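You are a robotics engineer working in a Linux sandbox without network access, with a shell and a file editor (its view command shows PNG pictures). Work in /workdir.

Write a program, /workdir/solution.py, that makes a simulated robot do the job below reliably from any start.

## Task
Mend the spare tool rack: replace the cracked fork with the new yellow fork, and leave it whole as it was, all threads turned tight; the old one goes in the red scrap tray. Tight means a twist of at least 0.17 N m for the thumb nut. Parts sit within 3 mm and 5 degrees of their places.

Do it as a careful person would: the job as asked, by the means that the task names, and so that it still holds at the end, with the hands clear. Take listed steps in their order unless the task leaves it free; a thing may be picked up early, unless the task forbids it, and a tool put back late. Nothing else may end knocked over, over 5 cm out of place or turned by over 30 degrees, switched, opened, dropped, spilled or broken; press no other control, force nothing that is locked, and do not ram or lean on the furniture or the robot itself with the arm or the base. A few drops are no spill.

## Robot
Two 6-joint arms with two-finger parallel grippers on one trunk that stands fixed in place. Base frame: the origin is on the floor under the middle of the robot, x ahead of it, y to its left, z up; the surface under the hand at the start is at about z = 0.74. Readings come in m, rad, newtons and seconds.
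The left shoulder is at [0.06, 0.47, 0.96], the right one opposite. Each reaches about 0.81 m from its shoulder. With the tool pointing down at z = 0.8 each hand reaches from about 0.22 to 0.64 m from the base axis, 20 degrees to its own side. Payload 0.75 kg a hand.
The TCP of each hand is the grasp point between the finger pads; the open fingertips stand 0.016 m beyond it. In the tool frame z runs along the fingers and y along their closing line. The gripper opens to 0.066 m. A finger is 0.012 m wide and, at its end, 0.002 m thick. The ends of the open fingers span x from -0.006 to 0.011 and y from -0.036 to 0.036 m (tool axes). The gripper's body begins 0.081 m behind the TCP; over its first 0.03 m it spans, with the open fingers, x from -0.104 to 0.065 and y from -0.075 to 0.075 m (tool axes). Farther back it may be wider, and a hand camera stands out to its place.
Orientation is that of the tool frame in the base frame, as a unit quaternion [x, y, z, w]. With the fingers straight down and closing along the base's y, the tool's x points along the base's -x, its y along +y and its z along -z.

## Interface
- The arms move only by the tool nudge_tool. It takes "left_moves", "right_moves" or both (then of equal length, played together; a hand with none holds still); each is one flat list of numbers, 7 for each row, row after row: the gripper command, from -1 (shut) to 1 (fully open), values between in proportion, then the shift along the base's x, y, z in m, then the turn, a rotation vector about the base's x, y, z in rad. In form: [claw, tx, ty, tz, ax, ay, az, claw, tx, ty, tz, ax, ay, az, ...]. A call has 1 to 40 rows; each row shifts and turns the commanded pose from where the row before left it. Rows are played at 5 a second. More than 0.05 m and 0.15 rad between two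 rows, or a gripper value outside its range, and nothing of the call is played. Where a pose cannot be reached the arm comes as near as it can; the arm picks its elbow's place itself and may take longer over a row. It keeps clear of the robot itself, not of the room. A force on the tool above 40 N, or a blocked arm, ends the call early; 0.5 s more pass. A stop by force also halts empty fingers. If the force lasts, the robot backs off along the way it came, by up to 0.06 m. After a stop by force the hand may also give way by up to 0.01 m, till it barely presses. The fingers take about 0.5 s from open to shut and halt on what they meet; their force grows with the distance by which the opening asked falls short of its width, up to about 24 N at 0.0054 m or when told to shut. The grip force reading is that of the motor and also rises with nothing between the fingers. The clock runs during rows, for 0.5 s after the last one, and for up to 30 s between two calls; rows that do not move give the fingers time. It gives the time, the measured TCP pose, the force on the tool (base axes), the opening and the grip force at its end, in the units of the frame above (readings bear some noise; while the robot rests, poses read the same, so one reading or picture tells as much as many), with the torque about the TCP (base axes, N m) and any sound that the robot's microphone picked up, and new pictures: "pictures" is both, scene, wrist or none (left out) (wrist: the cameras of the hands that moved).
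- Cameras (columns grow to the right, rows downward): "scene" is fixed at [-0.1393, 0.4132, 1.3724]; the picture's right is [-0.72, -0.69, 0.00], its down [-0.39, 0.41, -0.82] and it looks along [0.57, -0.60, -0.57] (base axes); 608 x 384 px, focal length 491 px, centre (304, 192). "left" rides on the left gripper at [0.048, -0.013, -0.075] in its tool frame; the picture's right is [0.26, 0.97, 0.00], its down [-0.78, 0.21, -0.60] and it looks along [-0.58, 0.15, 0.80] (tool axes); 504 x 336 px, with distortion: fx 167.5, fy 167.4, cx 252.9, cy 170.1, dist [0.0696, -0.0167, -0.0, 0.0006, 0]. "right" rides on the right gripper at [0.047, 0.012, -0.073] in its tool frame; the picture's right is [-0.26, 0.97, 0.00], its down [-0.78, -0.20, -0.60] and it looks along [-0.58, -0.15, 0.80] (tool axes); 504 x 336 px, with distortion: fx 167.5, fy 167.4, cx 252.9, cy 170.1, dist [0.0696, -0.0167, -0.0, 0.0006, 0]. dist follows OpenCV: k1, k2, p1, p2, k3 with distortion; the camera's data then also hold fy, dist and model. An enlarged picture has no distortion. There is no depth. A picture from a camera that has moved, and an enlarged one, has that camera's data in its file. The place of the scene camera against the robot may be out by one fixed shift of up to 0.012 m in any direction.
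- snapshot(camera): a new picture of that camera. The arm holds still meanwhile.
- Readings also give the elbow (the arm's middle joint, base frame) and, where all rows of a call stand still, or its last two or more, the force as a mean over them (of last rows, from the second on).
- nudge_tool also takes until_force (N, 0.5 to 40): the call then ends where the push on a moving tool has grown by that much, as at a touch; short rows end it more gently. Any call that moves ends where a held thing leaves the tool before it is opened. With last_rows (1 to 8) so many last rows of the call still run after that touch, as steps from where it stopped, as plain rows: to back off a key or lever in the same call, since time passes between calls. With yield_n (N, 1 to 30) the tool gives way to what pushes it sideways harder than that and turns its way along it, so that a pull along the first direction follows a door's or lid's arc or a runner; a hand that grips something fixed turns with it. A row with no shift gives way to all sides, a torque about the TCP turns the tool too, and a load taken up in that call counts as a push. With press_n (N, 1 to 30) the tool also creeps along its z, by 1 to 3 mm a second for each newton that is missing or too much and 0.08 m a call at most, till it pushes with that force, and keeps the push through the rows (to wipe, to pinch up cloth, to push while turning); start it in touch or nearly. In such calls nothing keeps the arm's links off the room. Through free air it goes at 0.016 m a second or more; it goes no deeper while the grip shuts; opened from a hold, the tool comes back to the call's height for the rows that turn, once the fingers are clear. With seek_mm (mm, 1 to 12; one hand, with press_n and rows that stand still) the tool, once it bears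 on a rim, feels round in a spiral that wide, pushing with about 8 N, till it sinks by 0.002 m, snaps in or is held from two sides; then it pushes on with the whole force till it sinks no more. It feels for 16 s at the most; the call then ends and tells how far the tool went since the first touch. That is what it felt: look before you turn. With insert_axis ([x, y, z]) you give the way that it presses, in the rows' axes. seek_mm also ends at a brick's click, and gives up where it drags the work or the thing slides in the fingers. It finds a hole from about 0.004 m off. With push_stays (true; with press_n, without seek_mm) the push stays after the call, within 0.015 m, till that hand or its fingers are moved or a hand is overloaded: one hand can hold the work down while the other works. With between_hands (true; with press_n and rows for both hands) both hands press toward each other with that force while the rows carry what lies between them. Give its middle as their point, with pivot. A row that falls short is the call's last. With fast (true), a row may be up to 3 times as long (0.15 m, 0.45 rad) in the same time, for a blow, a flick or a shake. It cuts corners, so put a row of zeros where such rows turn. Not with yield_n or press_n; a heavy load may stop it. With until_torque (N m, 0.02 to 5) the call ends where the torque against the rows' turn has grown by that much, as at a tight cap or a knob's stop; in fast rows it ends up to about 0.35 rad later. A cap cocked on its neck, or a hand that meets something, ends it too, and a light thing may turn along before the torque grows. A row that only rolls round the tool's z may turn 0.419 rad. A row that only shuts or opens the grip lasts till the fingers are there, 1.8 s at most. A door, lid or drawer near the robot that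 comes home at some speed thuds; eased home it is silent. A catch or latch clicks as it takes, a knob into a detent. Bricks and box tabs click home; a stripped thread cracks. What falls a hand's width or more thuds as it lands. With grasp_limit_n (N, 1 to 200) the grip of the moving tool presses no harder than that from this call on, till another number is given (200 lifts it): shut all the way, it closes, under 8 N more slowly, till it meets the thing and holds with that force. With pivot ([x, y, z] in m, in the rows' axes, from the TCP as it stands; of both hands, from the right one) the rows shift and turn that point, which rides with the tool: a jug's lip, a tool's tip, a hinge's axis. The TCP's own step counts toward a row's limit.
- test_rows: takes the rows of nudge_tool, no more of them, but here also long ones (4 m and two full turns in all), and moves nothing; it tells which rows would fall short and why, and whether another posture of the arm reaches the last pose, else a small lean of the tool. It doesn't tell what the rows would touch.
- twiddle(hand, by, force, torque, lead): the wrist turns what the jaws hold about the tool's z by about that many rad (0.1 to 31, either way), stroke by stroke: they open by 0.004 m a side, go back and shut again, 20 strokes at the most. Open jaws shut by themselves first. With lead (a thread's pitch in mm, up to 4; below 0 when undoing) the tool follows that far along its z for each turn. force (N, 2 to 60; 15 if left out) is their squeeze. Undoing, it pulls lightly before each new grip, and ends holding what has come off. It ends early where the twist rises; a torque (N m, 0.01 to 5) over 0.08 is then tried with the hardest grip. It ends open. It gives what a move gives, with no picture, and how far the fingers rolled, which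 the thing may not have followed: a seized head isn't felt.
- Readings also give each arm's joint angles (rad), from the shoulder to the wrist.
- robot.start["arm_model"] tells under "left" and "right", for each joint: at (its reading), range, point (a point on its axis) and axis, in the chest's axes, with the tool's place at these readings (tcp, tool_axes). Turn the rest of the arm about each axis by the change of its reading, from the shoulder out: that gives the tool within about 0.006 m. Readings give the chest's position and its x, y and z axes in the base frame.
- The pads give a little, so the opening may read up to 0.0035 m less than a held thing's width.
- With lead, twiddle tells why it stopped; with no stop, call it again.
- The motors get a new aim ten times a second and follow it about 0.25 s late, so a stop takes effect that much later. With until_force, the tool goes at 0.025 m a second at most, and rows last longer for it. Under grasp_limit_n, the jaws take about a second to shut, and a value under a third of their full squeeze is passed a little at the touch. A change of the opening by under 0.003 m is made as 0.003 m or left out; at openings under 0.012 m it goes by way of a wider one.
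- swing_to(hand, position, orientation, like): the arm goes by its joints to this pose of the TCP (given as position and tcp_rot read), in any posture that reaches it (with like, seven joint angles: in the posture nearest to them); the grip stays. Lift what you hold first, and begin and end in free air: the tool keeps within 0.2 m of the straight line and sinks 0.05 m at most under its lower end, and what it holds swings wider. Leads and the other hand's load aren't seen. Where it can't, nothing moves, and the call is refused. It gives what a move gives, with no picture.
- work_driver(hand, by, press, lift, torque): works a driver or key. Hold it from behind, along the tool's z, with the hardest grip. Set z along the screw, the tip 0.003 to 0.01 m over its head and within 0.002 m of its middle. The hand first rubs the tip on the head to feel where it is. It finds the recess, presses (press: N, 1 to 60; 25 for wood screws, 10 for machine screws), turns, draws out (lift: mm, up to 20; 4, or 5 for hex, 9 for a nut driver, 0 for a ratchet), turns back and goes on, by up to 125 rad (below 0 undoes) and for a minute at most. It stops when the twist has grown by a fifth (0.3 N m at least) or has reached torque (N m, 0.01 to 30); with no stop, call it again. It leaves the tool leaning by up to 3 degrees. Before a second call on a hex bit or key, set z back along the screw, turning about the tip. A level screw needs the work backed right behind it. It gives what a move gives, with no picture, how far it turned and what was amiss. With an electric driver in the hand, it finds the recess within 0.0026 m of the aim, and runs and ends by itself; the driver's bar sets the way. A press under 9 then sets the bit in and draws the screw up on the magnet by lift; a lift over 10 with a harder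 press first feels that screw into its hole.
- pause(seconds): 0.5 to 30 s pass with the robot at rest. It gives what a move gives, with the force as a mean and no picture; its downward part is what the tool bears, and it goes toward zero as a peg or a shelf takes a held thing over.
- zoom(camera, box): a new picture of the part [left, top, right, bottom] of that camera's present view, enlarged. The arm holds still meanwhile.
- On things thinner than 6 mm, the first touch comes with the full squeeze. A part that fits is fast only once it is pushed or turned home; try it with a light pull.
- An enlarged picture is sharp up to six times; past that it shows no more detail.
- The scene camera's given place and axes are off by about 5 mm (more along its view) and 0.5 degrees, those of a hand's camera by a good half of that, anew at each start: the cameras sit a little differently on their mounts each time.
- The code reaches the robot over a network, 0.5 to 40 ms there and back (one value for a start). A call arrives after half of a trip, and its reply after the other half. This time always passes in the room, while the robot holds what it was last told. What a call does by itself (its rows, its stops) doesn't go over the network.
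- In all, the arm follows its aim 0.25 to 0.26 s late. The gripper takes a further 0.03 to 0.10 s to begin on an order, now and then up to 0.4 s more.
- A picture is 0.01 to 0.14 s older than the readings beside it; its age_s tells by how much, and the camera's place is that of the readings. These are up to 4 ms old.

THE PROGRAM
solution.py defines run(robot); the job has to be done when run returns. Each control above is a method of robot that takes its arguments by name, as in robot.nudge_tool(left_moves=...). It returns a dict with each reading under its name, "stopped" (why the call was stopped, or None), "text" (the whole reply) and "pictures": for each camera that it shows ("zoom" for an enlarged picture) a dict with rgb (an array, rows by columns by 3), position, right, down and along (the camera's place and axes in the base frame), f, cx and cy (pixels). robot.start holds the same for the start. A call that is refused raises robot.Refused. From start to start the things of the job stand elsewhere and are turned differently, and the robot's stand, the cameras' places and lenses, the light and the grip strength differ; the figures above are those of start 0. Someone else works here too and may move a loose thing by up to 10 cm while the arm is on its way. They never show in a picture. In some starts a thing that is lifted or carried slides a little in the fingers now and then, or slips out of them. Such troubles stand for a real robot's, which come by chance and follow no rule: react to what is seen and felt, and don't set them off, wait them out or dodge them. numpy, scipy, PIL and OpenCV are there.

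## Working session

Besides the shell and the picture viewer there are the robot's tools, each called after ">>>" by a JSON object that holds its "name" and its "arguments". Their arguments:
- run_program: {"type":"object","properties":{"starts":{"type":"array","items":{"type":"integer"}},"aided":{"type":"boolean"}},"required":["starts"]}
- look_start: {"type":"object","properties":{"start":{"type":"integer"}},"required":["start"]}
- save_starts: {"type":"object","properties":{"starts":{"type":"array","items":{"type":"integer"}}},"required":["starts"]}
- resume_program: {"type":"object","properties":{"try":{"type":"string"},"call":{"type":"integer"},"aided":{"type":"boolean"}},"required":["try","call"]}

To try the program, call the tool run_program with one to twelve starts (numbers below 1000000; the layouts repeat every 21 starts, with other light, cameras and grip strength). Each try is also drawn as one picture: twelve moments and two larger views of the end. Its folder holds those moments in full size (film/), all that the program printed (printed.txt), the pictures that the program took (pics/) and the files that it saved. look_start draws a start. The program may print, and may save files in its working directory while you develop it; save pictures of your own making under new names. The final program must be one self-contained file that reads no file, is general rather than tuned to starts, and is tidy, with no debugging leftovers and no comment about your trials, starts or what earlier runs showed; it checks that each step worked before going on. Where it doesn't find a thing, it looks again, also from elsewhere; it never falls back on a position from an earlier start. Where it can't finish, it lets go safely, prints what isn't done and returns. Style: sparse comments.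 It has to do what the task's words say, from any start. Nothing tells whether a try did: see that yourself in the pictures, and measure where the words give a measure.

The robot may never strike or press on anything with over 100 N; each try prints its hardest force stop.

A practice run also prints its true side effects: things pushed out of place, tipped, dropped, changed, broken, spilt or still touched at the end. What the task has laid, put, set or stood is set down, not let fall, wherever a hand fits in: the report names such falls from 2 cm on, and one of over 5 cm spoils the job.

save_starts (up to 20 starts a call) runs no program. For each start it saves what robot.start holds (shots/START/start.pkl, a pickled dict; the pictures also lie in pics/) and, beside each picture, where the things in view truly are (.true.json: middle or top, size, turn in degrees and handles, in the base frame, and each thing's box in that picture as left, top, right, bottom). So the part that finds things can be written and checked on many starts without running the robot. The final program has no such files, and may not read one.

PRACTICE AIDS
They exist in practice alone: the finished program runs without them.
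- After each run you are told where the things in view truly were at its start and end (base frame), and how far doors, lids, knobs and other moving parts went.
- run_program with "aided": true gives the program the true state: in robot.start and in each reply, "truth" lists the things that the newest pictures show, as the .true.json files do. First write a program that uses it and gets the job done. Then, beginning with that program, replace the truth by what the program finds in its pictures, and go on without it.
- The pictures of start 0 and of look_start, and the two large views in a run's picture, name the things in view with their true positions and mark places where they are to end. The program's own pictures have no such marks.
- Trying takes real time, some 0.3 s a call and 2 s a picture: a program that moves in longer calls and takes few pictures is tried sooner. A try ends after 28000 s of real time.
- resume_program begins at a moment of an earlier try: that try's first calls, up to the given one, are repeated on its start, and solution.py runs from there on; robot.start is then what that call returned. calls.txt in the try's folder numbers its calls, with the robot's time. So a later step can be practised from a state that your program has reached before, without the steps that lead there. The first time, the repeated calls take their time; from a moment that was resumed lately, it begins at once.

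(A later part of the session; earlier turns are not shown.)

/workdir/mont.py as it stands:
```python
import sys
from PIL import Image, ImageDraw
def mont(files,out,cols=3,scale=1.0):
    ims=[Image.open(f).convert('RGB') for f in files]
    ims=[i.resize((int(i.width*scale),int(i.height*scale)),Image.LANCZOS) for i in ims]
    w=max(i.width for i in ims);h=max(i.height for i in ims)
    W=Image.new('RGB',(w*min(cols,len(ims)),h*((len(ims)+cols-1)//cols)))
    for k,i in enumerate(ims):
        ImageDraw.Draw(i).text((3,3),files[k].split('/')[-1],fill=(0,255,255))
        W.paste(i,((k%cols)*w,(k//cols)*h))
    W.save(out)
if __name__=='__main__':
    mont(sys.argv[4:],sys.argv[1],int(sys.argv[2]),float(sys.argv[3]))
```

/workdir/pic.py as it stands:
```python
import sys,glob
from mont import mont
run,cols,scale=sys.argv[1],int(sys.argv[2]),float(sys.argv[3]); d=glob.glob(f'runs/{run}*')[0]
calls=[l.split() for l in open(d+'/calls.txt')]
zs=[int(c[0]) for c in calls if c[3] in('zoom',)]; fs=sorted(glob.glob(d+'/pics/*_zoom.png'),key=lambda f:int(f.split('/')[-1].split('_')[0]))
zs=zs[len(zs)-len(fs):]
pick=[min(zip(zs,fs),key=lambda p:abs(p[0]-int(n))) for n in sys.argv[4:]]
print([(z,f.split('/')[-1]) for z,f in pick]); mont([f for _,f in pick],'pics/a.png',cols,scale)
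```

>>> {"name": "run_program", "arguments": {"starts": [180,181,182,183,184,185,186,187,188,189,190,191]}}

```text
start 180: the program ran to its end; ended at 2390 s after 1216 calls; force stops 0; side effects: none; picture: runs/063_start180/film.png
truly, at the start (base frame, m): yellow fork middle [0.447, 0.111, 0.849], turned 90.0 degrees; clamp strip middle [0.465, 0.111, 0.858], turned -90.0 degrees; spare tool holder middle [0.408, 0.111, 0.849], turned -90.0 degrees; yellow fork middle [0.398, 0.273, 0.744], turned 126.0 degrees; clamp strip middle [0.465, 0.003, 0.858], turned -90.0 degrees; spare tool holder middle [0.408, 0.003, 0.849], turned -90.0 degrees; yellow fork middle [0.447, -0.106, 0.849], turned 90.0 degrees; clamp strip middle [0.465, -0.106, 0.858], turned -90.0 degrees; spare tool holder middle [0.408, -0.106, 0.849], turned -90.0 degrees; thumb nut middle [0.465, 0.134, 0.869], turned -90.0 degrees; thumb nut middle [0.465, 0.09, 0.869], turned -90.0 degrees; thumb nut middle [0.465, 0.025, 0.869], turned -90.0 degrees; thumb nut middle [0.465, -0.019, 0.869], turned -90.0 degrees; thumb nut middle [0.465, -0.083, 0.869], turned -90.0 degrees; thumb nut middle [0.465, -0.127, 0.869], turned -90.0 degrees; cracked fork middle [0.447, 0.003, 0.849], turned 90.0 degrees
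truly, at the end (base frame, m): yellow fork middle [0.447, 0.111, 0.849], turned 90.0 degrees; clamp strip middle [0.465, 0.111, 0.858], turned -90.0 degrees; spare tool holder middle [0.408, 0.111, 0.849], turned -90.0 degrees; yellow fork middle [0.448, 0.003, 0.849], turned 90.0 degrees; clamp strip middle [0.466, 0.003, 0.858], turned -90.0 degrees; spare tool holder middle [0.408, 0.002, 0.849], turned -89.0 degrees; yellow fork middle [0.447, -0.106, 0.849], turned 90.0 degrees; clamp strip middle [0.465, -0.106, 0.858], turned -90.0 degrees; spare tool holder middle [0.408, -0.106, 0.849], turned -90.0 degrees; thumb nut middle [0.465, 0.134, 0.869], turned -90.0 degrees; thumb nut middle [0.465, 0.09, 0.869], turned -90.0 degrees; thumb nut middle [0.465, 0.025, 0.869], turned -13.0 degrees; thumb nut middle [0.465, -0.019, 0.869], turned 59.0 degrees; thumb nut middle [0.465, -0.083, 0.869], turned -90.0 degrees; thumb nut middle [0.465, -0.127, 0.869], turned -90.0 degrees; cracked fork middle [0.351, -0.277, 0.748], turned -90.0 degrees
The rack is mended.

start 181: the program ran to its end; ended at 2817 s after 1470 calls; force stops 0; side effects: none; picture: runs/063_start181/film.png
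truly, at the start (base frame, m): yellow fork middle [0.497, 0.111, 0.849], turned 90.0 degrees; clamp strip middle [0.515, 0.111, 0.858], turned -90.0 degrees; spare tool holder middle [0.458, 0.111, 0.849], turned -90.0 degrees; yellow fork middle [0.504, 0.28, 0.744], turned 132.0 degrees; clamp strip middle [0.515, 0.003, 0.858], turned -90.0 degrees; spare tool holder middle [0.458, 0.003, 0.849], turned -90.0 degrees; yellow fork middle [0.497, -0.106, 0.849], turned 90.0 degrees; clamp strip middle [0.515, -0.106, 0.858], turned -90.0 degrees; spare tool holder middle [0.458, -0.106, 0.849], turned -90.0 degrees; thumb nut middle [0.515, 0.134, 0.869], turned -90.0 degrees; thumb nut middle [0.515, 0.09, 0.869], turned -90.0 degrees; thumb nut middle [0.515, 0.025, 0.869], turned -90.0 degrees; thumb nut middle [0.515, -0.019, 0.869], turned -90.0 degrees; thumb nut middle [0.515, -0.083, 0.869], turned -90.0 degrees; thumb nut middle [0.515, -0.127, 0.869], turned -90.0 degrees; cracked fork middle [0.497, 0.003, 0.849], turned 90.0 degrees
truly, at the end (base frame, m): yellow fork middle [0.497, 0.111, 0.849], turned 90.0 degrees; clamp strip middle [0.515, 0.111, 0.858], turned -90.0 degrees; spare tool holder middle [0.458, 0.111, 0.849], turned -90.0 degrees; yellow fork middle [0.498, 0.004, 0.849], turned 90.0 degrees; clamp strip middle [0.516, 0.004, 0.858], turned -90.0 degrees; spare tool holder middle [0.457, 0.004, 0.849], turned -89.0 degrees; yellow fork middle [0.497, -0.106, 0.849], turned 90.0 degrees; clamp strip middle [0.515, -0.106, 0.858], turned -90.0 degrees; spare tool holder middle [0.458, -0.106, 0.849], turned -90.0 degrees; thumb nut middle [0.515, 0.134, 0.869], turned -90.0 degrees; thumb nut middle [0.515, 0.09, 0.869], turned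 -90.0 degrees; thumb nut middle [0.515, 0.025, 0.869], turned -127.0 degrees; thumb nut middle [0.515, -0.019, 0.869], turned -27.0 degrees; thumb nut middle [0.515, -0.083, 0.869], turned -90.0 degrees; cracked fork middle [0.405, -0.275, 0.748], turned -94.0 degrees; red scrap tray top [0.416, -0.265, 0.744], turned -87.0 degrees
right hand: stopped in row 8 (right hand): the held thing left the tool; the commanded pose is now the measured one
the thumb nut is not where it should be
The rack is mended.

start 182: the program ran to its end; ended at 2341 s after 1161 calls; force stops 0; side effects: none; picture: runs/063_start182/film.png
truly, at the start (base frame, m): yellow fork middle [0.447, 0.211, 0.849], turned 90.0 degrees; clamp strip middle [0.465, 0.211, 0.858], turned -90.0 degrees; spare tool holder middle [0.408, 0.211, 0.849], turned -90.0 degrees; yellow fork middle [0.341, 0.275, 0.744], turned -116.0 degrees; clamp strip middle [0.465, 0.103, 0.858], turned -90.0 degrees; spare tool holder middle [0.408, 0.103, 0.849], turned -90.0 degrees; yellow fork middle [0.447, -0.006, 0.849], turned 90.0 degrees; clamp strip middle [0.465, -0.006, 0.858], turned -90.0 degrees; spare tool holder middle [0.408, -0.006, 0.849], turned -90.0 degrees; thumb nut middle [0.465, 0.234, 0.869], turned -90.0 degrees; thumb nut middle [0.465, 0.19, 0.869], turned -90.0 degrees; thumb nut middle [0.465, 0.125, 0.869], turned -90.0 degrees; thumb nut middle [0.465, 0.081, 0.869], turned -90.0 degrees; thumb nut middle [0.465, 0.017, 0.869], turned -90.0 degrees; thumb nut middle [0.465, -0.027, 0.869], turned -90.0 degrees; cracked fork middle [0.447, 0.103, 0.849], turned 90.0 degrees
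truly, at the end (base frame, m): yellow fork middle [0.447, 0.211, 0.849], turned 90.0 degrees; clamp strip middle [0.465, 0.211, 0.858], turned -90.0 degrees; spare tool holder middle [0.408, 0.211, 0.849], turned -90.0 degrees; yellow fork middle [0.448, 0.103, 0.849], turned 90.0 degrees; clamp strip middle [0.465, 0.103, 0.858], turned -90.0 degrees; spare tool holder middle [0.408, 0.104, 0.849], turned -90.0 degrees; yellow fork middle [0.447, -0.006, 0.849], turned 90.0 degrees; clamp strip middle [0.465, -0.006, 0.858], turned -90.0 degrees; spare tool holder middle [0.408, -0.006, 0.849], turned -90.0 degrees; thumb nut middle [0.465, 0.234, 0.869], turned -90.0 degrees; thumb nut middle [0.465, 0.19, 0.869], turned -90.0 degrees; thumb nut middle [0.465, 0.125, 0.869], turned 32.0 degrees; thumb nut middle [0.465, 0.081, 0.869], turned 32.0 degrees; thumb nut middle [0.465, 0.017, 0.869], turned -90.0 degrees; thumb nut middle [0.465, -0.027, 0.869], turned -90.0 degrees; cracked fork middle [0.349, -0.178, 0.748], turned -90.0 degrees
The rack is mended.

start 183: the program ran to its end; ended at 2447 s after 1190 calls; force stops 0; side effects: none; picture: runs/063_start183/film.png
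truly, at the start (base frame, m): yellow fork middle [0.447, 0.161, 0.849], turned 90.0 degrees; clamp strip middle [0.465, 0.161, 0.858], turned -90.0 degrees; spare tool holder middle [0.408, 0.161, 0.849], turned -90.0 degrees; yellow fork middle [0.344, 0.079, 0.744], turned -76.0 degrees; clamp strip middle [0.465, 0.053, 0.858], turned -90.0 degrees; spare tool holder middle [0.408, 0.053, 0.849], turned -90.0 degrees; yellow fork middle [0.447, -0.056, 0.849], turned 90.0 degrees; clamp strip middle [0.465, -0.056, 0.858], turned -90.0 degrees; spare tool holder middle [0.408, -0.056, 0.849], turned -90.0 degrees; thumb nut middle [0.465, 0.184, 0.869], turned -90.0 degrees; thumb nut middle [0.465, 0.14, 0.869], turned -90.0 degrees; thumb nut middle [0.465, 0.075, 0.869], turned -90.0 degrees; thumb nut middle [0.465, 0.031, 0.869], turned -90.0 degrees; thumb nut middle [0.465, -0.033, 0.869], turned -90.0 degrees; thumb nut middle [0.465, -0.077, 0.869], turned -90.0 degrees; cracked fork middle [0.447, 0.053, 0.849], turned 90.0 degrees
truly, at the end (base frame, m): yellow fork middle [0.447, 0.161, 0.849], turned 90.0 degrees; clamp strip middle [0.465, 0.161, 0.858], turned -90.0 degrees; spare tool holder middle [0.408, 0.161, 0.849], turned -90.0 degrees; yellow fork middle [0.447, 0.052, 0.849], turned 90.0 degrees; clamp strip middle [0.465, 0.052, 0.858], turned -90.0 degrees; spare tool holder middle [0.409, 0.053, 0.849], turned -91.0 degrees; yellow fork middle [0.447, -0.056, 0.849], turned 90.0 degrees; clamp strip middle [0.465, -0.056, 0.858], turned -90.0 degrees; spare tool holder middle [0.408, -0.056, 0.849], turned -90.0 degrees; thumb nut middle [0.465, 0.184, 0.869], turned -90.0 degrees; thumb nut middle [0.465, 0.14, 0.869], turned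 -90.0 degrees; thumb nut middle [0.465, 0.075, 0.869], turned -79.0 degrees; thumb nut middle [0.465, 0.031, 0.869], turned 25.0 degrees; thumb nut middle [0.465, -0.033, 0.869], turned -90.0 degrees; thumb nut middle [0.465, -0.077, 0.869], turned -90.0 degrees; cracked fork middle [0.355, -0.225, 0.748], turned -89.0 degrees
left hand: stopped in row 6 (left hand): the held thing left the tool; the commanded pose is now the measured one
the clamp strip is not where it should be
The rack is mended.

start 184: the program ran to its end; ended at 2025 s after 974 calls; force stops 0; side effects: none; picture: runs/063_start184/film.png
truly, at the start (base frame, m): yellow fork middle [0.273, 0.36, 0.849], turned 135.0 degrees; clamp strip middle [0.285, 0.372, 0.858], turned -45.0 degrees; spare tool holder middle [0.245, 0.332, 0.849], turned -45.0 degrees; yellow fork middle [0.288, 0.145, 0.744], turned 35.0 degrees; clamp strip middle [0.362, 0.296, 0.858], turned -45.0 degrees; spare tool holder middle [0.322, 0.255, 0.849], turned -45.0 degrees; yellow fork middle [0.426, 0.206, 0.849], turned 135.0 degrees; clamp strip middle [0.439, 0.219, 0.858], turned -45.0 degrees; spare tool holder middle [0.398, 0.179, 0.849], turned -45.0 degrees; thumb nut middle [0.27, 0.388, 0.869], turned -45.0 degrees; thumb nut middle [0.301, 0.357, 0.869], turned -45.0 degrees; thumb nut middle [0.346, 0.311, 0.869], turned -45.0 degrees; thumb nut middle [0.378, 0.28, 0.869], turned -45.0 degrees; thumb nut middle [0.423, 0.234, 0.869], turned -45.0 degrees; thumb nut middle [0.454, 0.203, 0.869], turned -45.0 degrees; cracked fork middle [0.349, 0.283, 0.849], turned 135.0 degrees
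truly, at the end (base frame, m): yellow fork middle [0.273, 0.36, 0.849], turned 135.0 degrees; clamp strip middle [0.285, 0.372, 0.858], turned -45.0 degrees; spare tool holder middle [0.245, 0.332, 0.849], turned -45.0 degrees; yellow fork middle [0.35, 0.283, 0.849], turned 134.0 degrees; clamp strip middle [0.362, 0.295, 0.858], turned -46.0 degrees; spare tool holder middle [0.322, 0.256, 0.849], turned -45.0 degrees; yellow fork middle [0.426, 0.206, 0.849], turned 135.0 degrees; clamp strip middle [0.439, 0.219, 0.858], turned -45.0 degrees; spare tool holder middle [0.398, 0.179, 0.849], turned -45.0 degrees; thumb nut middle [0.27, 0.388, 0.869], turned -45.0 degrees; thumb nut middle [0.301, 0.357, 0.869], turned -45.0 degrees; thumb nut middle [0.346, 0.311, 0.869], turned 66.0 degrees; thumb nut middle [0.378, 0.28, 0.869], turned 89.0 degrees; thumb nut middle [0.423, 0.234, 0.869], turned -45.0 degrees; thumb nut middle [0.454, 0.203, 0.869], turned -45.0 degrees; cracked fork middle [0.479, 0.015, 0.748], turned -46.0 degrees
left hand: stopped in row 8 (left hand): the held thing left the tool; the commanded pose is now the measured one
the clamp strip is not where it should be
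The rack is mended.

start 185: the program ran to its end; ended at 2298 s after 1125 calls; force stops 0; side effects: none; picture: runs/063_start185/film.png
truly, at the start (base frame, m): yellow fork middle [0.447, 0.061, 0.849], turned 90.0 degrees; clamp strip middle [0.465, 0.061, 0.858], turned -90.0 degrees; spare tool holder middle [0.408, 0.061, 0.849], turned -90.0 degrees; yellow fork middle [0.31, 0.134, 0.744], turned 48.0 degrees; clamp strip middle [0.465, -0.047, 0.858], turned -90.0 degrees; spare tool holder middle [0.408, -0.047, 0.849], turned -90.0 degrees; yellow fork middle [0.447, -0.156, 0.849], turned 90.0 degrees; clamp strip middle [0.465, -0.156, 0.858], turned -90.0 degrees; spare tool holder middle [0.408, -0.156, 0.849], turned -90.0 degrees; thumb nut middle [0.465, 0.084, 0.869], turned -90.0 degrees; thumb nut middle [0.465, 0.04, 0.869], turned -90.0 degrees; thumb nut middle [0.465, -0.025, 0.869], turned -90.0 degrees; thumb nut middle [0.465, -0.069, 0.869], turned -90.0 degrees; thumb nut middle [0.465, -0.133, 0.869], turned -90.0 degrees; thumb nut middle [0.465, -0.177, 0.869], turned -90.0 degrees; cracked fork middle [0.447, -0.047, 0.849], turned 90.0 degrees
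truly, at the end (base frame, m): yellow fork middle [0.447, 0.061, 0.849], turned 90.0 degrees; clamp strip middle [0.465, 0.061, 0.858], turned -90.0 degrees; spare tool holder middle [0.408, 0.061, 0.849], turned -90.0 degrees; yellow fork middle [0.448, -0.046, 0.849], turned 90.0 degrees; clamp strip middle [0.465, -0.046, 0.858], turned -90.0 degrees; spare tool holder middle [0.407, -0.046, 0.849], turned -89.0 degrees; yellow fork middle [0.447, -0.156, 0.849], turned 90.0 degrees; clamp strip middle [0.465, -0.156, 0.858], turned -90.0 degrees; spare tool holder middle [0.408, -0.156, 0.849], turned -90.0 degrees; thumb nut middle [0.465, 0.084, 0.869], turned -90.0 degrees; thumb nut middle [0.465, 0.04, 0.869], turned -90.0 degrees; thumb nut middle [0.465, -0.025, 0.869], turned 108.0 degrees; thumb nut middle [0.465, -0.069, 0.869], turned 16.0 degrees; thumb nut middle [0.465, -0.133, 0.869], turned -90.0 degrees; thumb nut middle [0.465, -0.177, 0.869], turned -90.0 degrees; cracked fork middle [0.35, -0.327, 0.748], turned -90.0 degrees
The rack is mended.

start 186: the program ran to its end; ended at 2830 s after 1439 calls; force stops 0; side effects: none; picture: runs/063_start186/film.png
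truly, at the start (base frame, m): yellow fork middle [0.497, 0.111, 0.849], turned 90.0 degrees; clamp strip middle [0.515, 0.111, 0.858], turned -90.0 degrees; spare tool holder middle [0.458, 0.111, 0.849], turned -90.0 degrees; yellow fork middle [0.393, 0.063, 0.744], turned -41.0 degrees; clamp strip middle [0.515, 0.003, 0.858], turned -90.0 degrees; spare tool holder middle [0.458, 0.003, 0.849], turned -90.0 degrees; yellow fork middle [0.497, -0.106, 0.849], turned 90.0 degrees; clamp strip middle [0.515, -0.106, 0.858], turned -90.0 degrees; spare tool holder middle [0.458, -0.106, 0.849], turned -90.0 degrees; thumb nut middle [0.515, 0.134, 0.869], turned -90.0 degrees; thumb nut middle [0.515, 0.09, 0.869], turned -90.0 degrees; thumb nut middle [0.515, 0.025, 0.869], turned -90.0 degrees; thumb nut middle [0.515, -0.019, 0.869], turned -90.0 degrees; thumb nut middle [0.515, -0.083, 0.869], turned -90.0 degrees; thumb nut middle [0.515, -0.127, 0.869], turned -90.0 degrees; cracked fork middle [0.497, 0.003, 0.849], turned 90.0 degrees
truly, at the end (base frame, m): yellow fork middle [0.497, 0.111, 0.849], turned 90.0 degrees; clamp strip middle [0.515, 0.111, 0.858], turned -90.0 degrees; spare tool holder middle [0.458, 0.111, 0.849], turned -90.0 degrees; yellow fork middle [0.497, 0.004, 0.849], turned 90.0 degrees; clamp strip middle [0.516, 0.004, 0.858], turned -90.0 degrees; spare tool holder middle [0.457, 0.003, 0.849], turned -91.0 degrees; yellow fork middle [0.497, -0.106, 0.849], turned 90.0 degrees; clamp strip middle [0.515, -0.106, 0.858], turned -90.0 degrees; spare tool holder middle [0.458, -0.106, 0.849], turned -90.0 degrees; thumb nut middle [0.515, 0.134, 0.869], turned -90.0 degrees; thumb nut middle [0.515, 0.09, 0.869], turned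 -90.0 degrees; thumb nut middle [0.515, 0.025, 0.869], turned -24.0 degrees; thumb nut middle [0.515, -0.019, 0.869], turned -33.0 degrees; thumb nut middle [0.515, -0.083, 0.869], turned -90.0 degrees; thumb nut middle [0.515, -0.127, 0.869], turned -90.0 degrees; cracked fork middle [0.438, -0.276, 0.748], turned 90.0 degrees
The rack is mended.

start 187: the program ran to its end; ended at 2259 s after 1087 calls; force stops 1, the hardest at 40 N; side effects: none; picture: runs/063_start187/film.png
truly, at the start (base frame, m): yellow fork middle [0.447, 0.161, 0.849], turned 90.0 degrees; clamp strip middle [0.465, 0.161, 0.858], turned -90.0 degrees; spare tool holder middle [0.408, 0.161, 0.849], turned -90.0 degrees; yellow fork middle [0.473, 0.316, 0.744], turned -90.0 degrees; clamp strip middle [0.465, 0.053, 0.858], turned -90.0 degrees; spare tool holder middle [0.408, 0.053, 0.849], turned -90.0 degrees; yellow fork middle [0.447, -0.056, 0.849], turned 90.0 degrees; clamp strip middle [0.465, -0.056, 0.858], turned -90.0 degrees; spare tool holder middle [0.408, -0.056, 0.849], turned -90.0 degrees; thumb nut middle [0.465, 0.184, 0.869], turned -90.0 degrees; thumb nut middle [0.465, 0.14, 0.869], turned -90.0 degrees; thumb nut middle [0.465, 0.075, 0.869], turned -90.0 degrees; thumb nut middle [0.465, 0.031, 0.869], turned -90.0 degrees; thumb nut middle [0.465, -0.033, 0.869], turned -90.0 degrees; thumb nut middle [0.465, -0.077, 0.869], turned -90.0 degrees; cracked fork middle [0.447, 0.053, 0.849], turned 90.0 degrees
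truly, at the end (base frame, m): yellow fork middle [0.447, 0.161, 0.849], turned 90.0 degrees; clamp strip middle [0.465, 0.161, 0.858], turned -90.0 degrees; spare tool holder middle [0.408, 0.161, 0.849], turned -90.0 degrees; yellow fork middle [0.447, 0.052, 0.849], turned 90.0 degrees; clamp strip middle [0.465, 0.052, 0.858], turned -90.0 degrees; spare tool holder middle [0.408, 0.053, 0.849], turned -90.0 degrees; yellow fork middle [0.447, -0.056, 0.849], turned 90.0 degrees; clamp strip middle [0.465, -0.056, 0.858], turned -90.0 degrees; spare tool holder middle [0.408, -0.056, 0.849], turned -90.0 degrees; thumb nut middle [0.465, 0.184, 0.869], turned -90.0 degrees; thumb nut middle [0.465, 0.14, 0.869], turned -90.0 degrees; thumb nut middle [0.465, 0.075, 0.869], turned 22.0 degrees; thumb nut middle [0.465, 0.031, 0.869], turned 6.0 degrees; thumb nut middle [0.465, -0.033, 0.869], turned -90.0 degrees; thumb nut middle [0.465, -0.077, 0.869], turned -90.0 degrees; cracked fork middle [0.353, -0.22, 0.748], turned -92.0 degrees
left hand: stopped in row 4 (left hand): the force on the tool passed its limit at 40 N (the readings are from after the stop); the commanded pose is now the measured one
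The rack is mended.

start 188: the program ran to its end; ended at 2437 s after 1207 calls; force stops 0; side effects: none; picture: runs/063_start188/film.png
truly, at the start (base frame, m): yellow fork middle [0.447, 0.161, 0.849], turned 90.0 degrees; clamp strip middle [0.465, 0.161, 0.858], turned -90.0 degrees; spare tool holder middle [0.408, 0.161, 0.849], turned -90.0 degrees; yellow fork middle [0.342, 0.194, 0.744], turned 94.0 degrees; clamp strip middle [0.465, 0.053, 0.858], turned -90.0 degrees; spare tool holder middle [0.408, 0.053, 0.849], turned -90.0 degrees; yellow fork middle [0.447, -0.056, 0.849], turned 90.0 degrees; clamp strip middle [0.465, -0.056, 0.858], turned -90.0 degrees; spare tool holder middle [0.408, -0.056, 0.849], turned -90.0 degrees; thumb nut middle [0.465, 0.184, 0.869], turned -90.0 degrees; thumb nut middle [0.465, 0.14, 0.869], turned -90.0 degrees; thumb nut middle [0.465, 0.075, 0.869], turned -90.0 degrees; thumb nut middle [0.465, 0.031, 0.869], turned -90.0 degrees; thumb nut middle [0.465, -0.033, 0.869], turned -90.0 degrees; thumb nut middle [0.465, -0.077, 0.869], turned -90.0 degrees; cracked fork middle [0.447, 0.053, 0.849], turned 90.0 degrees
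truly, at the end (base frame, m): yellow fork middle [0.447, 0.161, 0.849], turned 90.0 degrees; clamp strip middle [0.465, 0.161, 0.858], turned -90.0 degrees; spare tool holder middle [0.408, 0.161, 0.849], turned -90.0 degrees; yellow fork middle [0.448, 0.052, 0.849], turned 90.0 degrees; clamp strip middle [0.465, 0.052, 0.858], turned -91.0 degrees; spare tool holder middle [0.409, 0.053, 0.849], turned 154.0 degrees; yellow fork middle [0.447, -0.056, 0.849], turned 90.0 degrees; clamp strip middle [0.465, -0.056, 0.858], turned -90.0 degrees; spare tool holder middle [0.408, -0.056, 0.849], turned -90.0 degrees; thumb nut middle [0.465, 0.184, 0.869], turned -90.0 degrees; thumb nut middle [0.465, 0.14, 0.869], turned -90.0 degrees; thumb nut middle [0.465, 0.075, 0.869], turned 20.0 degrees; thumb nut middle [0.465, 0.031, 0.869], turned 33.0 degrees; thumb nut middle [0.465, -0.033, 0.869], turned -90.0 degrees; thumb nut middle [0.465, -0.077, 0.869], turned -90.0 degrees; cracked fork middle [0.35, -0.221, 0.748], turned -91.0 degrees
The rack is mended.

start 189: the program ran to its end; ended at 2404 s after 1197 calls; force stops 0; side effects: none; picture: runs/063_start189/film.png
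truly, at the start (base frame, m): yellow fork middle [0.447, 0.112, 0.849], turned 90.0 degrees; clamp strip middle [0.465, 0.112, 0.858], turned -90.0 degrees; spare tool holder middle [0.408, 0.112, 0.849], turned -90.0 degrees; yellow fork middle [0.34, 0.101, 0.744], turned 54.0 degrees; clamp strip middle [0.465, 0.003, 0.858], turned -90.0 degrees; spare tool holder middle [0.408, 0.003, 0.849], turned -90.0 degrees; yellow fork middle [0.447, -0.105, 0.849], turned 90.0 degrees; clamp strip middle [0.465, -0.105, 0.858], turned -90.0 degrees; spare tool holder middle [0.408, -0.105, 0.849], turned -90.0 degrees; thumb nut middle [0.465, 0.134, 0.869], turned -90.0 degrees; thumb nut middle [0.465, 0.09, 0.869], turned -90.0 degrees; thumb nut middle [0.465, 0.025, 0.869], turned -90.0 degrees; thumb nut middle [0.465, -0.019, 0.869], turned -90.0 degrees; thumb nut middle [0.465, -0.083, 0.869], turned -90.0 degrees; thumb nut middle [0.465, -0.127, 0.869], turned -90.0 degrees; cracked fork middle [0.447, 0.003, 0.849], turned 90.0 degrees
truly, at the end (base frame, m): yellow fork middle [0.447, 0.112, 0.849], turned 90.0 degrees; clamp strip middle [0.465, 0.112, 0.858], turned -90.0 degrees; spare tool holder middle [0.408, 0.112, 0.849], turned -90.0 degrees; yellow fork middle [0.448, 0.004, 0.849], turned 90.0 degrees; clamp strip middle [0.465, 0.004, 0.858], turned -89.0 degrees; spare tool holder middle [0.407, 0.005, 0.849], turned -89.0 degrees; yellow fork middle [0.447, -0.105, 0.849], turned 90.0 degrees; clamp strip middle [0.465, -0.105, 0.858], turned -90.0 degrees; spare tool holder middle [0.408, -0.105, 0.849], turned -90.0 degrees; thumb nut middle [0.465, 0.134, 0.869], turned -90.0 degrees; thumb nut middle [0.465, 0.09, 0.869], turned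 -90.0 degrees; thumb nut middle [0.465, 0.025, 0.869], turned 70.0 degrees; thumb nut middle [0.465, -0.019, 0.869], turned 67.0 degrees; thumb nut middle [0.465, -0.083, 0.869], turned -90.0 degrees; thumb nut middle [0.465, -0.127, 0.869], turned -90.0 degrees; cracked fork middle [0.35, -0.272, 0.748], turned -91.0 degrees
The rack is mended.

start 190: the program ran to its end; ended at 2021 s after 947 calls; force stops 0; side effects: none; picture: runs/063_start190/film.png
truly, at the start (base frame, m): yellow fork middle [0.447, 0.211, 0.849], turned 90.0 degrees; clamp strip middle [0.465, 0.211, 0.858], turned -90.0 degrees; spare tool holder middle [0.408, 0.211, 0.849], turned -90.0 degrees; yellow fork middle [0.368, 0.323, 0.744], turned -36.0 degrees; clamp strip middle [0.465, 0.103, 0.858], turned -90.0 degrees; spare tool holder middle [0.408, 0.103, 0.849], turned -90.0 degrees; yellow fork middle [0.447, -0.006, 0.849], turned 90.0 degrees; clamp strip middle [0.465, -0.006, 0.858], turned -90.0 degrees; spare tool holder middle [0.408, -0.006, 0.849], turned -90.0 degrees; thumb nut middle [0.465, 0.234, 0.869], turned -90.0 degrees; thumb nut middle [0.465, 0.19, 0.869], turned -90.0 degrees; thumb nut middle [0.465, 0.125, 0.869], turned -90.0 degrees; thumb nut middle [0.465, 0.081, 0.869], turned -90.0 degrees; thumb nut middle [0.465, 0.017, 0.869], turned -90.0 degrees; thumb nut middle [0.465, -0.027, 0.869], turned -90.0 degrees; cracked fork middle [0.447, 0.103, 0.849], turned 90.0 degrees
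truly, at the end (base frame, m): yellow fork middle [0.447, 0.211, 0.849], turned 90.0 degrees; clamp strip middle [0.465, 0.211, 0.858], turned -90.0 degrees; spare tool holder middle [0.408, 0.211, 0.849], turned -90.0 degrees; yellow fork middle [0.448, 0.103, 0.849], turned 90.0 degrees; clamp strip middle [0.466, 0.102, 0.858], turned -90.0 degrees; spare tool holder middle [0.408, 0.103, 0.849], turned -178.0 degrees; yellow fork middle [0.447, -0.006, 0.849], turned 90.0 degrees; clamp strip middle [0.465, -0.006, 0.858], turned -90.0 degrees; spare tool holder middle [0.408, -0.006, 0.849], turned -90.0 degrees; thumb nut middle [0.465, 0.234, 0.869], turned -90.0 degrees; thumb nut middle [0.465, 0.19, 0.869], turned -90.0 degrees; thumb nut middle [0.465, 0.125, 0.869], turned 126.0 degrees; thumb nut middle [0.225, -0.165, 0.747], turned -65.0 degrees; thumb nut middle [0.465, 0.017, 0.869], turned -90.0 degrees; thumb nut middle [0.465, -0.027, 0.869], turned -90.0 degrees; cracked fork middle [0.282, 0.077, 0.744], turned -70.0 degrees
left hand: stopped in row 17 (left hand): the held thing left the tool; the commanded pose is now the measured one
the thumb nut is not where it should be
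the thumb nut lies out of reach
the thumb nut lies out of reach
Giving up: the thumb nut lies out of reach
Not done: the cracked fork is not in the scrap tray; the thumb nuts are not both tight

start 191: the program ran to its end; ended at 2403 s after 1158 calls; force stops 0; side effects: none; picture: runs/063_start191/film.png
truly, at the start (base frame, m): yellow fork middle [0.447, 0.211, 0.849], turned 90.0 degrees; clamp strip middle [0.465, 0.211, 0.858], turned -90.0 degrees; spare tool holder middle [0.408, 0.211, 0.849], turned -90.0 degrees; yellow fork middle [0.519, 0.387, 0.744], turned 90.0 degrees; clamp strip middle [0.465, 0.103, 0.858], turned -90.0 degrees; spare tool holder middle [0.408, 0.103, 0.849], turned -90.0 degrees; yellow fork middle [0.447, -0.006, 0.849], turned 90.0 degrees; clamp strip middle [0.465, -0.006, 0.858], turned -90.0 degrees; spare tool holder middle [0.408, -0.006, 0.849], turned -90.0 degrees; thumb nut middle [0.465, 0.234, 0.869], turned -90.0 degrees; thumb nut middle [0.465, 0.19, 0.869], turned -90.0 degrees; thumb nut middle [0.465, 0.125, 0.869], turned -90.0 degrees; thumb nut middle [0.465, 0.081, 0.869], turned -90.0 degrees; thumb nut middle [0.465, 0.017, 0.869], turned -90.0 degrees; thumb nut middle [0.465, -0.027, 0.869], turned -90.0 degrees; cracked fork middle [0.447, 0.103, 0.849], turned 90.0 degrees
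truly, at the end (base frame, m): yellow fork middle [0.447, 0.211, 0.849], turned 90.0 degrees; clamp strip middle [0.465, 0.211, 0.858], turned -90.0 degrees; spare tool holder middle [0.408, 0.211, 0.849], turned -90.0 degrees; yellow fork middle [0.447, 0.102, 0.849], turned 90.0 degrees; clamp strip middle [0.466, 0.102, 0.858], turned -90.0 degrees; spare tool holder middle [0.407, 0.102, 0.849], turned -90.0 degrees; yellow fork middle [0.447, -0.006, 0.849], turned 90.0 degrees; clamp strip middle [0.465, -0.006, 0.858], turned -90.0 degrees; spare tool holder middle [0.408, -0.006, 0.849], turned -90.0 degrees; thumb nut middle [0.465, 0.234, 0.869], turned -90.0 degrees; thumb nut middle [0.465, 0.19, 0.869], turned -90.0 degrees; thumb nut middle [0.465, 0.081, 0.869], turned 31.0 degrees; thumb nut middle [0.465, 0.017, 0.869], turned -90.0 degrees; thumb nut middle [0.465, -0.027, 0.869], turned -90.0 degrees; cracked fork middle [0.346, -0.175, 0.748], turned -90.0 degrees; red scrap tray top [0.368, -0.177, 0.744], turned -90.0 degrees
The rack is mended.
```

```bash
cd /workdir; cat src/model.py; grep -n zoom runs/063_start188/calls.txt | awk -F: '{print $2}' | awk '{printf "%s(%s) ",$1,$2}' | tail -c 1500
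```

```text
from vis import *

# Rack frame: origin between the studs of the middle fork on the rail's top, x to the back, z up.
PITCH, STUD_Y, SEAT_X, TABLE_Z, RAIL_Z = .1085, .022, -.057, -.105, .845
FORK_H, STRIP_H, FLAT, KNOB_Z = .009, .008, .0215, .0776


def fork_mesh(look):
    arc = [(-57 + 19 * np.cos(a), 19 * np.sin(a)) for a in np.linspace(np.pi / 2, .39, 6)]
    half = [(25, 32), (-62, 31.9), (-80, 31.4), (-98, 30.3), (-99.7, 28.5), (-99.7, 24), (-98, 22.3),
            (-74.5, 16.1), (-62, 18.9)] + arc + [(-28, 6.1)]
    return prism(half + [(x, -y) for x, y in half[::-1]], 0, 9, look)


FORK, OLD_FORK = fork_mesh(YELLOW), fork_mesh(ORANGE)
STRIP = box(-9, 9, -31, 31, 0, 8, DARK, .7)
DRILLED_STRIP = [box(-9, 9, -31, 31, 0, 8, DARK, .25)] + [lathe([(3.4, 8), (3.4, 8.05)], BORE, at=(0, y)) for y in (-22, 22)]
NUT = lathe([(7, 0), (7, 4), (11, 4.01), (11, 14)], BRASS, .7)
# From the nut's own frame to a level one on the table, for each angle at which it can rest (degrees).
NUT_LIES = {lie: shift(z=height) @ turn(y=np.radians(lie)) @ shift(z=-.009)
            for lie, height in ((0, .009), (47, .011), (90, .0105), (180, .005))}
NUT_SHAPES = {lie: Mesh(apply(L, NUT.verts) / MM, NUT.faces, BRASS, NUT.trust) for lie, L in NUT_LIES.items()}
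STUD = lathe([(3, 0), (3, 26.5), (2, 28)], STEEL, 0, 10)
RAIL = box(-33, 25, -154, 154, -99, 0, WHITE, .3)
BASE = box(-37.5, 32, -179, 179, -105, -99, DARK, .3)
HOLDER = [lathe([(15.4, 12), (8.6, 60)], STEEL, .3),
          lathe([(23, 9), (23, 12)], STEEL, .3),
          lathe([(18, -2), (18, 9)], STEEL, 0),
          lathe([(23, -5), (23, -2)], STEEL, 0),
          lathe([(12, -15), (12, -5)], STEEL, 0),
          lathe([(8, 60.5), (7.8, 64.6), (4, 64.61), (4, 74.5), (5.7, 76), (5.7, 79.3), (4, 81.6)], DARK, .5, 12),
          lathe([(17, -42), (17, -20)], DARK, .3),
          lathe([(5, -75), (5, -42)], BRASS, 0, 8)]
SHADE = box(25, 74, -200, 200, -105, -15, DARK, 0)
TABLE_TOP = box(-250, 60, -700, 350, -200, -105, TABLE, 0)
TRAY = [box(-79, 79, -61, 61, 0, 2, RED), box(-79, -75, -61, 61, 0, 25, RED), box(75, 79, -61, 61, 0, 25, RED),
        box(-79, 79, -61, -57, 0, 25, RED), box(-79, 79, 57, 61, 0, 25, RED)]


def station(y, fork=FORK, strip=True, nuts=(-1, 1), holder=True):
    parts = [(STUD, shift(0, y + s * STUD_Y)) for s in (-1, 1) if s not in nuts]
    parts += [(NUT, shift(0, y + s * STUD_Y, FORK_H + STRIP_H)) for s in nuts]
    parts += [(fork, shift(0, y))] if fork else []
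    parts += [(STRIP, shift(0, y, FORK_H))] if strip else []
    return parts + ([(m, shift(SEAT_X, y)) for m in HOLDER] if holder else [])


def rack_parts(**middle):
    return station(0, **middle) + station(PITCH) + station(-PITCH) + [(m, np.eye(4)) for m in (RAIL, BASE, TABLE_TOP)]


def finger_meshes(s):
    flip = lambda ring: [(x, s * y, z) for x, y, z in ring[::s]]
    tip = loft([flip([(-13.1, 3, -14), (13.4, 3, -14), (13.4, 15.9, -14), (-6, 14, -14)]),
                flip([(-2.1, 0, 15.9), (7.7, 0, 16), (7.7, 1.95, 16), (-2.1, 1.95, 15.9)])], FINGER)
    neck = [(-12.5, 3.3, -13), (13, 3.3, -13), (13, 15, -13), (-25, 6, -50), (17, 6, -38), (17, 27, -38), (-20, 25, -50)]
    root = [(-22, 6, -50), (-22, 26, -50)] + [(x, y, z) for x, z in ((18, -35), (28, -42), (28, -52), (20, -82), (-16, -82))
                                              for y in (4, 27)]
    return [tip] + [hull(flip(part), FINGER, 0) for part in (neck, root)]


FINGERS = {s: finger_meshes(s) for s in (-1, 1)}


def fingers(width):
    return [(m, shift(-.003, s * width / 2, -.016)) for s in (-1, 1) for m in FINGERS[s]]
18(249.0) 129(267.4) 133(278.8) 135(280.0) 139(285.2) 144(293.1) 148(299.5) 161(334.7) 164(337.5) 166(338.7) 221(547.5) 226(566.8) 237(581.2) 242(590.9) 245(593.6) 247(594.8) 310(817.5) 315(832.3) 325(844.8) 330(854.7) 334(858.3) 339(863.5) 348(876.6) 353(894.6) 363(907.1) 369(921.4) 373(924.9) 382(935.1) 398(957.8) 403(976.7) 416(992.6) 421(1004.1) 425(1007.9) 429(1011.8) 440(1025.9) 444(1038.4) 448(1042.1) 450(1043.3) 474(1077.5) 476(1078.7) 482(1093.3) 486(1096.8) 491(1102.2) 506(1121.8) 510(1138.4) 515(1143.5) 517(1144.7) 537(1172.2) 539(1173.4) 544(1183.6) 548(1187.3) 552(1191.3) 559(1200.0) 564(1216.3) 567(1219.3) 569(1220.5) 589(1249.7) 593(1254.3) 595(1255.6) 672(1493.4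) 676(1497.1) 681(1502.5) 694(1519.7) 699(1532.8) 702(1535.8) 704(1537.0) 719(1559.2) 723(1563.3) 725(1564.6) 837(1863.3) 839(1864.6) 844(1874.4) 847(1881.8) 850(1889.1) 860(1908.8) 866(1921.0) 868(1922.3) 880(1942.1) 889(1960.9) 891(1962.2) 895(1969.1) 914(1996.7) 916(1998.0) 920(2004.9) 938(2030.4) 940(2031.7) 944(2038.4) 966(2070.4) 968(2071.7) 972(2078.5) 989(2103.0) 991(2104.3) 995(2111.0) 1013(2136.7) 1015(2138.0) 1017(2139.6) 1035(2169.1) 1037(2170.5) 1039(2172.0) 1057(2201.0) 1059(2202.3) 1061(2203.8) 1074(2227.2) 1076(2228.5) 1078(2230.1) 1093(2255.2) 1095(2256.6) 1097(2258.1) 1110(2281.9) 1112(2283.2) 1114(2284.8) 1131(2312.4) 1133(2313.8) 1135(2315.3) 1147(2337.3) 1149(2338.6) 1151(2340.1) 1156(2358.2) 1160(2361.7) 1165(2367.2) 1180(2386.1) 1184(2404.9) 1187(2407.6) 1202(2427.8) 1204(2429.0) 
```

View /workdir/runs/063_start188/film.png

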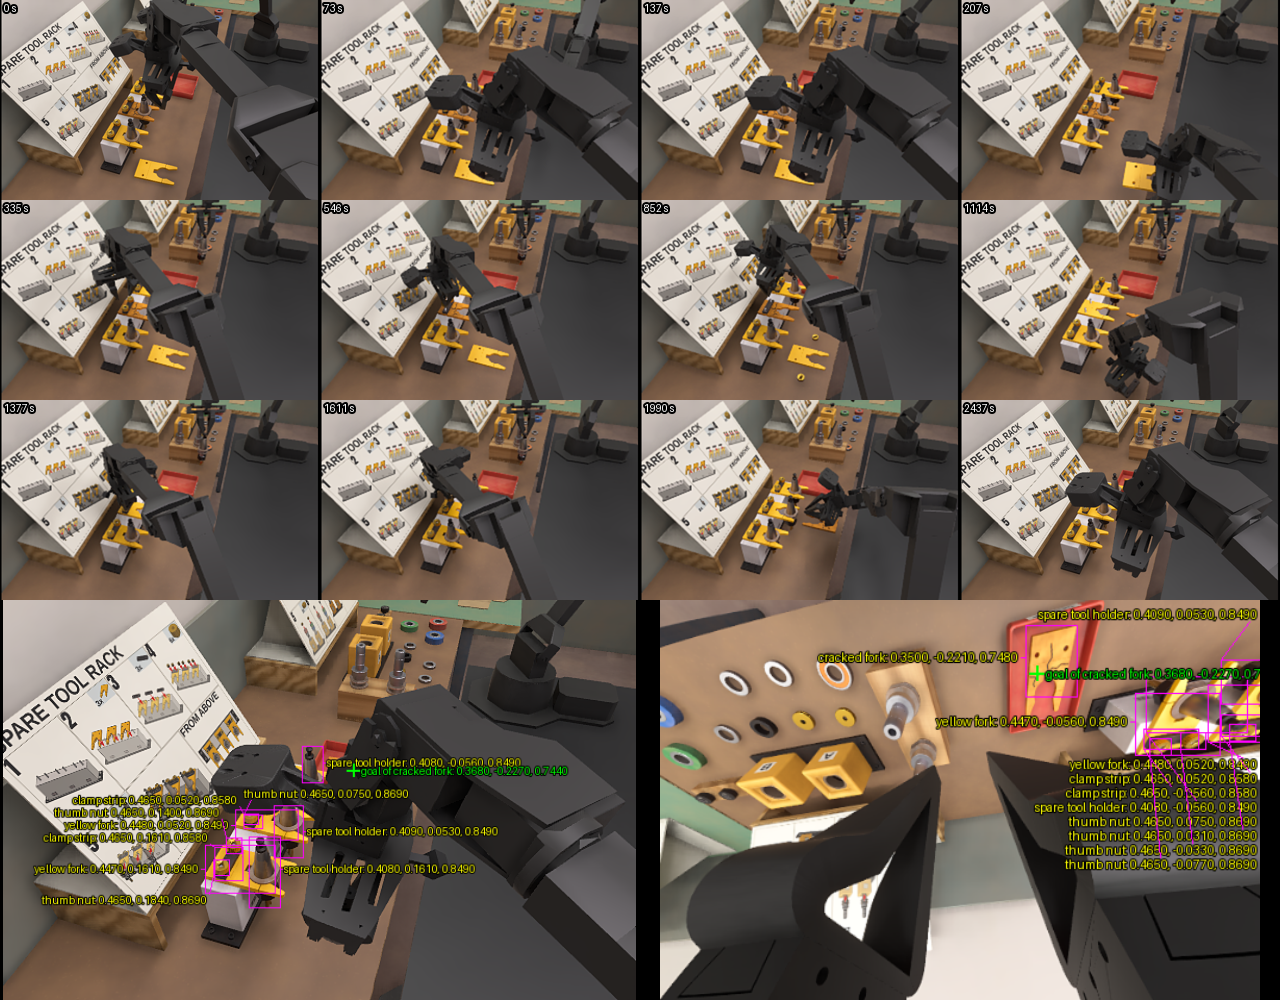

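```bash
cd /workdir && python3 pic.py 063_start188 4 .76 895 916 920 940 944 968 972 991 995 1015 1017 1039 1061 1078 1097 1114 1135 1151 1156 1160
```

```text
[(895, '956_zoom.png'), (916, '978_zoom.png'), (920, '982_zoom.png'), (940, '1002_zoom.png'), (944, '1006_zoom.png'), (968, '1030_zoom.png'), (972, '1034_zoom.png'), (991, '1054_zoom.png'), (995, '1058_zoom.png'), (1015, '1078_zoom.png'), (1017, '1080_zoom.png'), (1039, '1102_zoom.png'), (1061, '1124_zoom.png'), (1078, '1142_zoom.png'), (1097, '1161_zoom.png'), (1114, '1178_zoom.png'), (1135, '1199_zoom.png'), (1151, '1216_zoom.png'), (1156, '1221_zoom.png'), (1160, '1225_zoom.png')]
```

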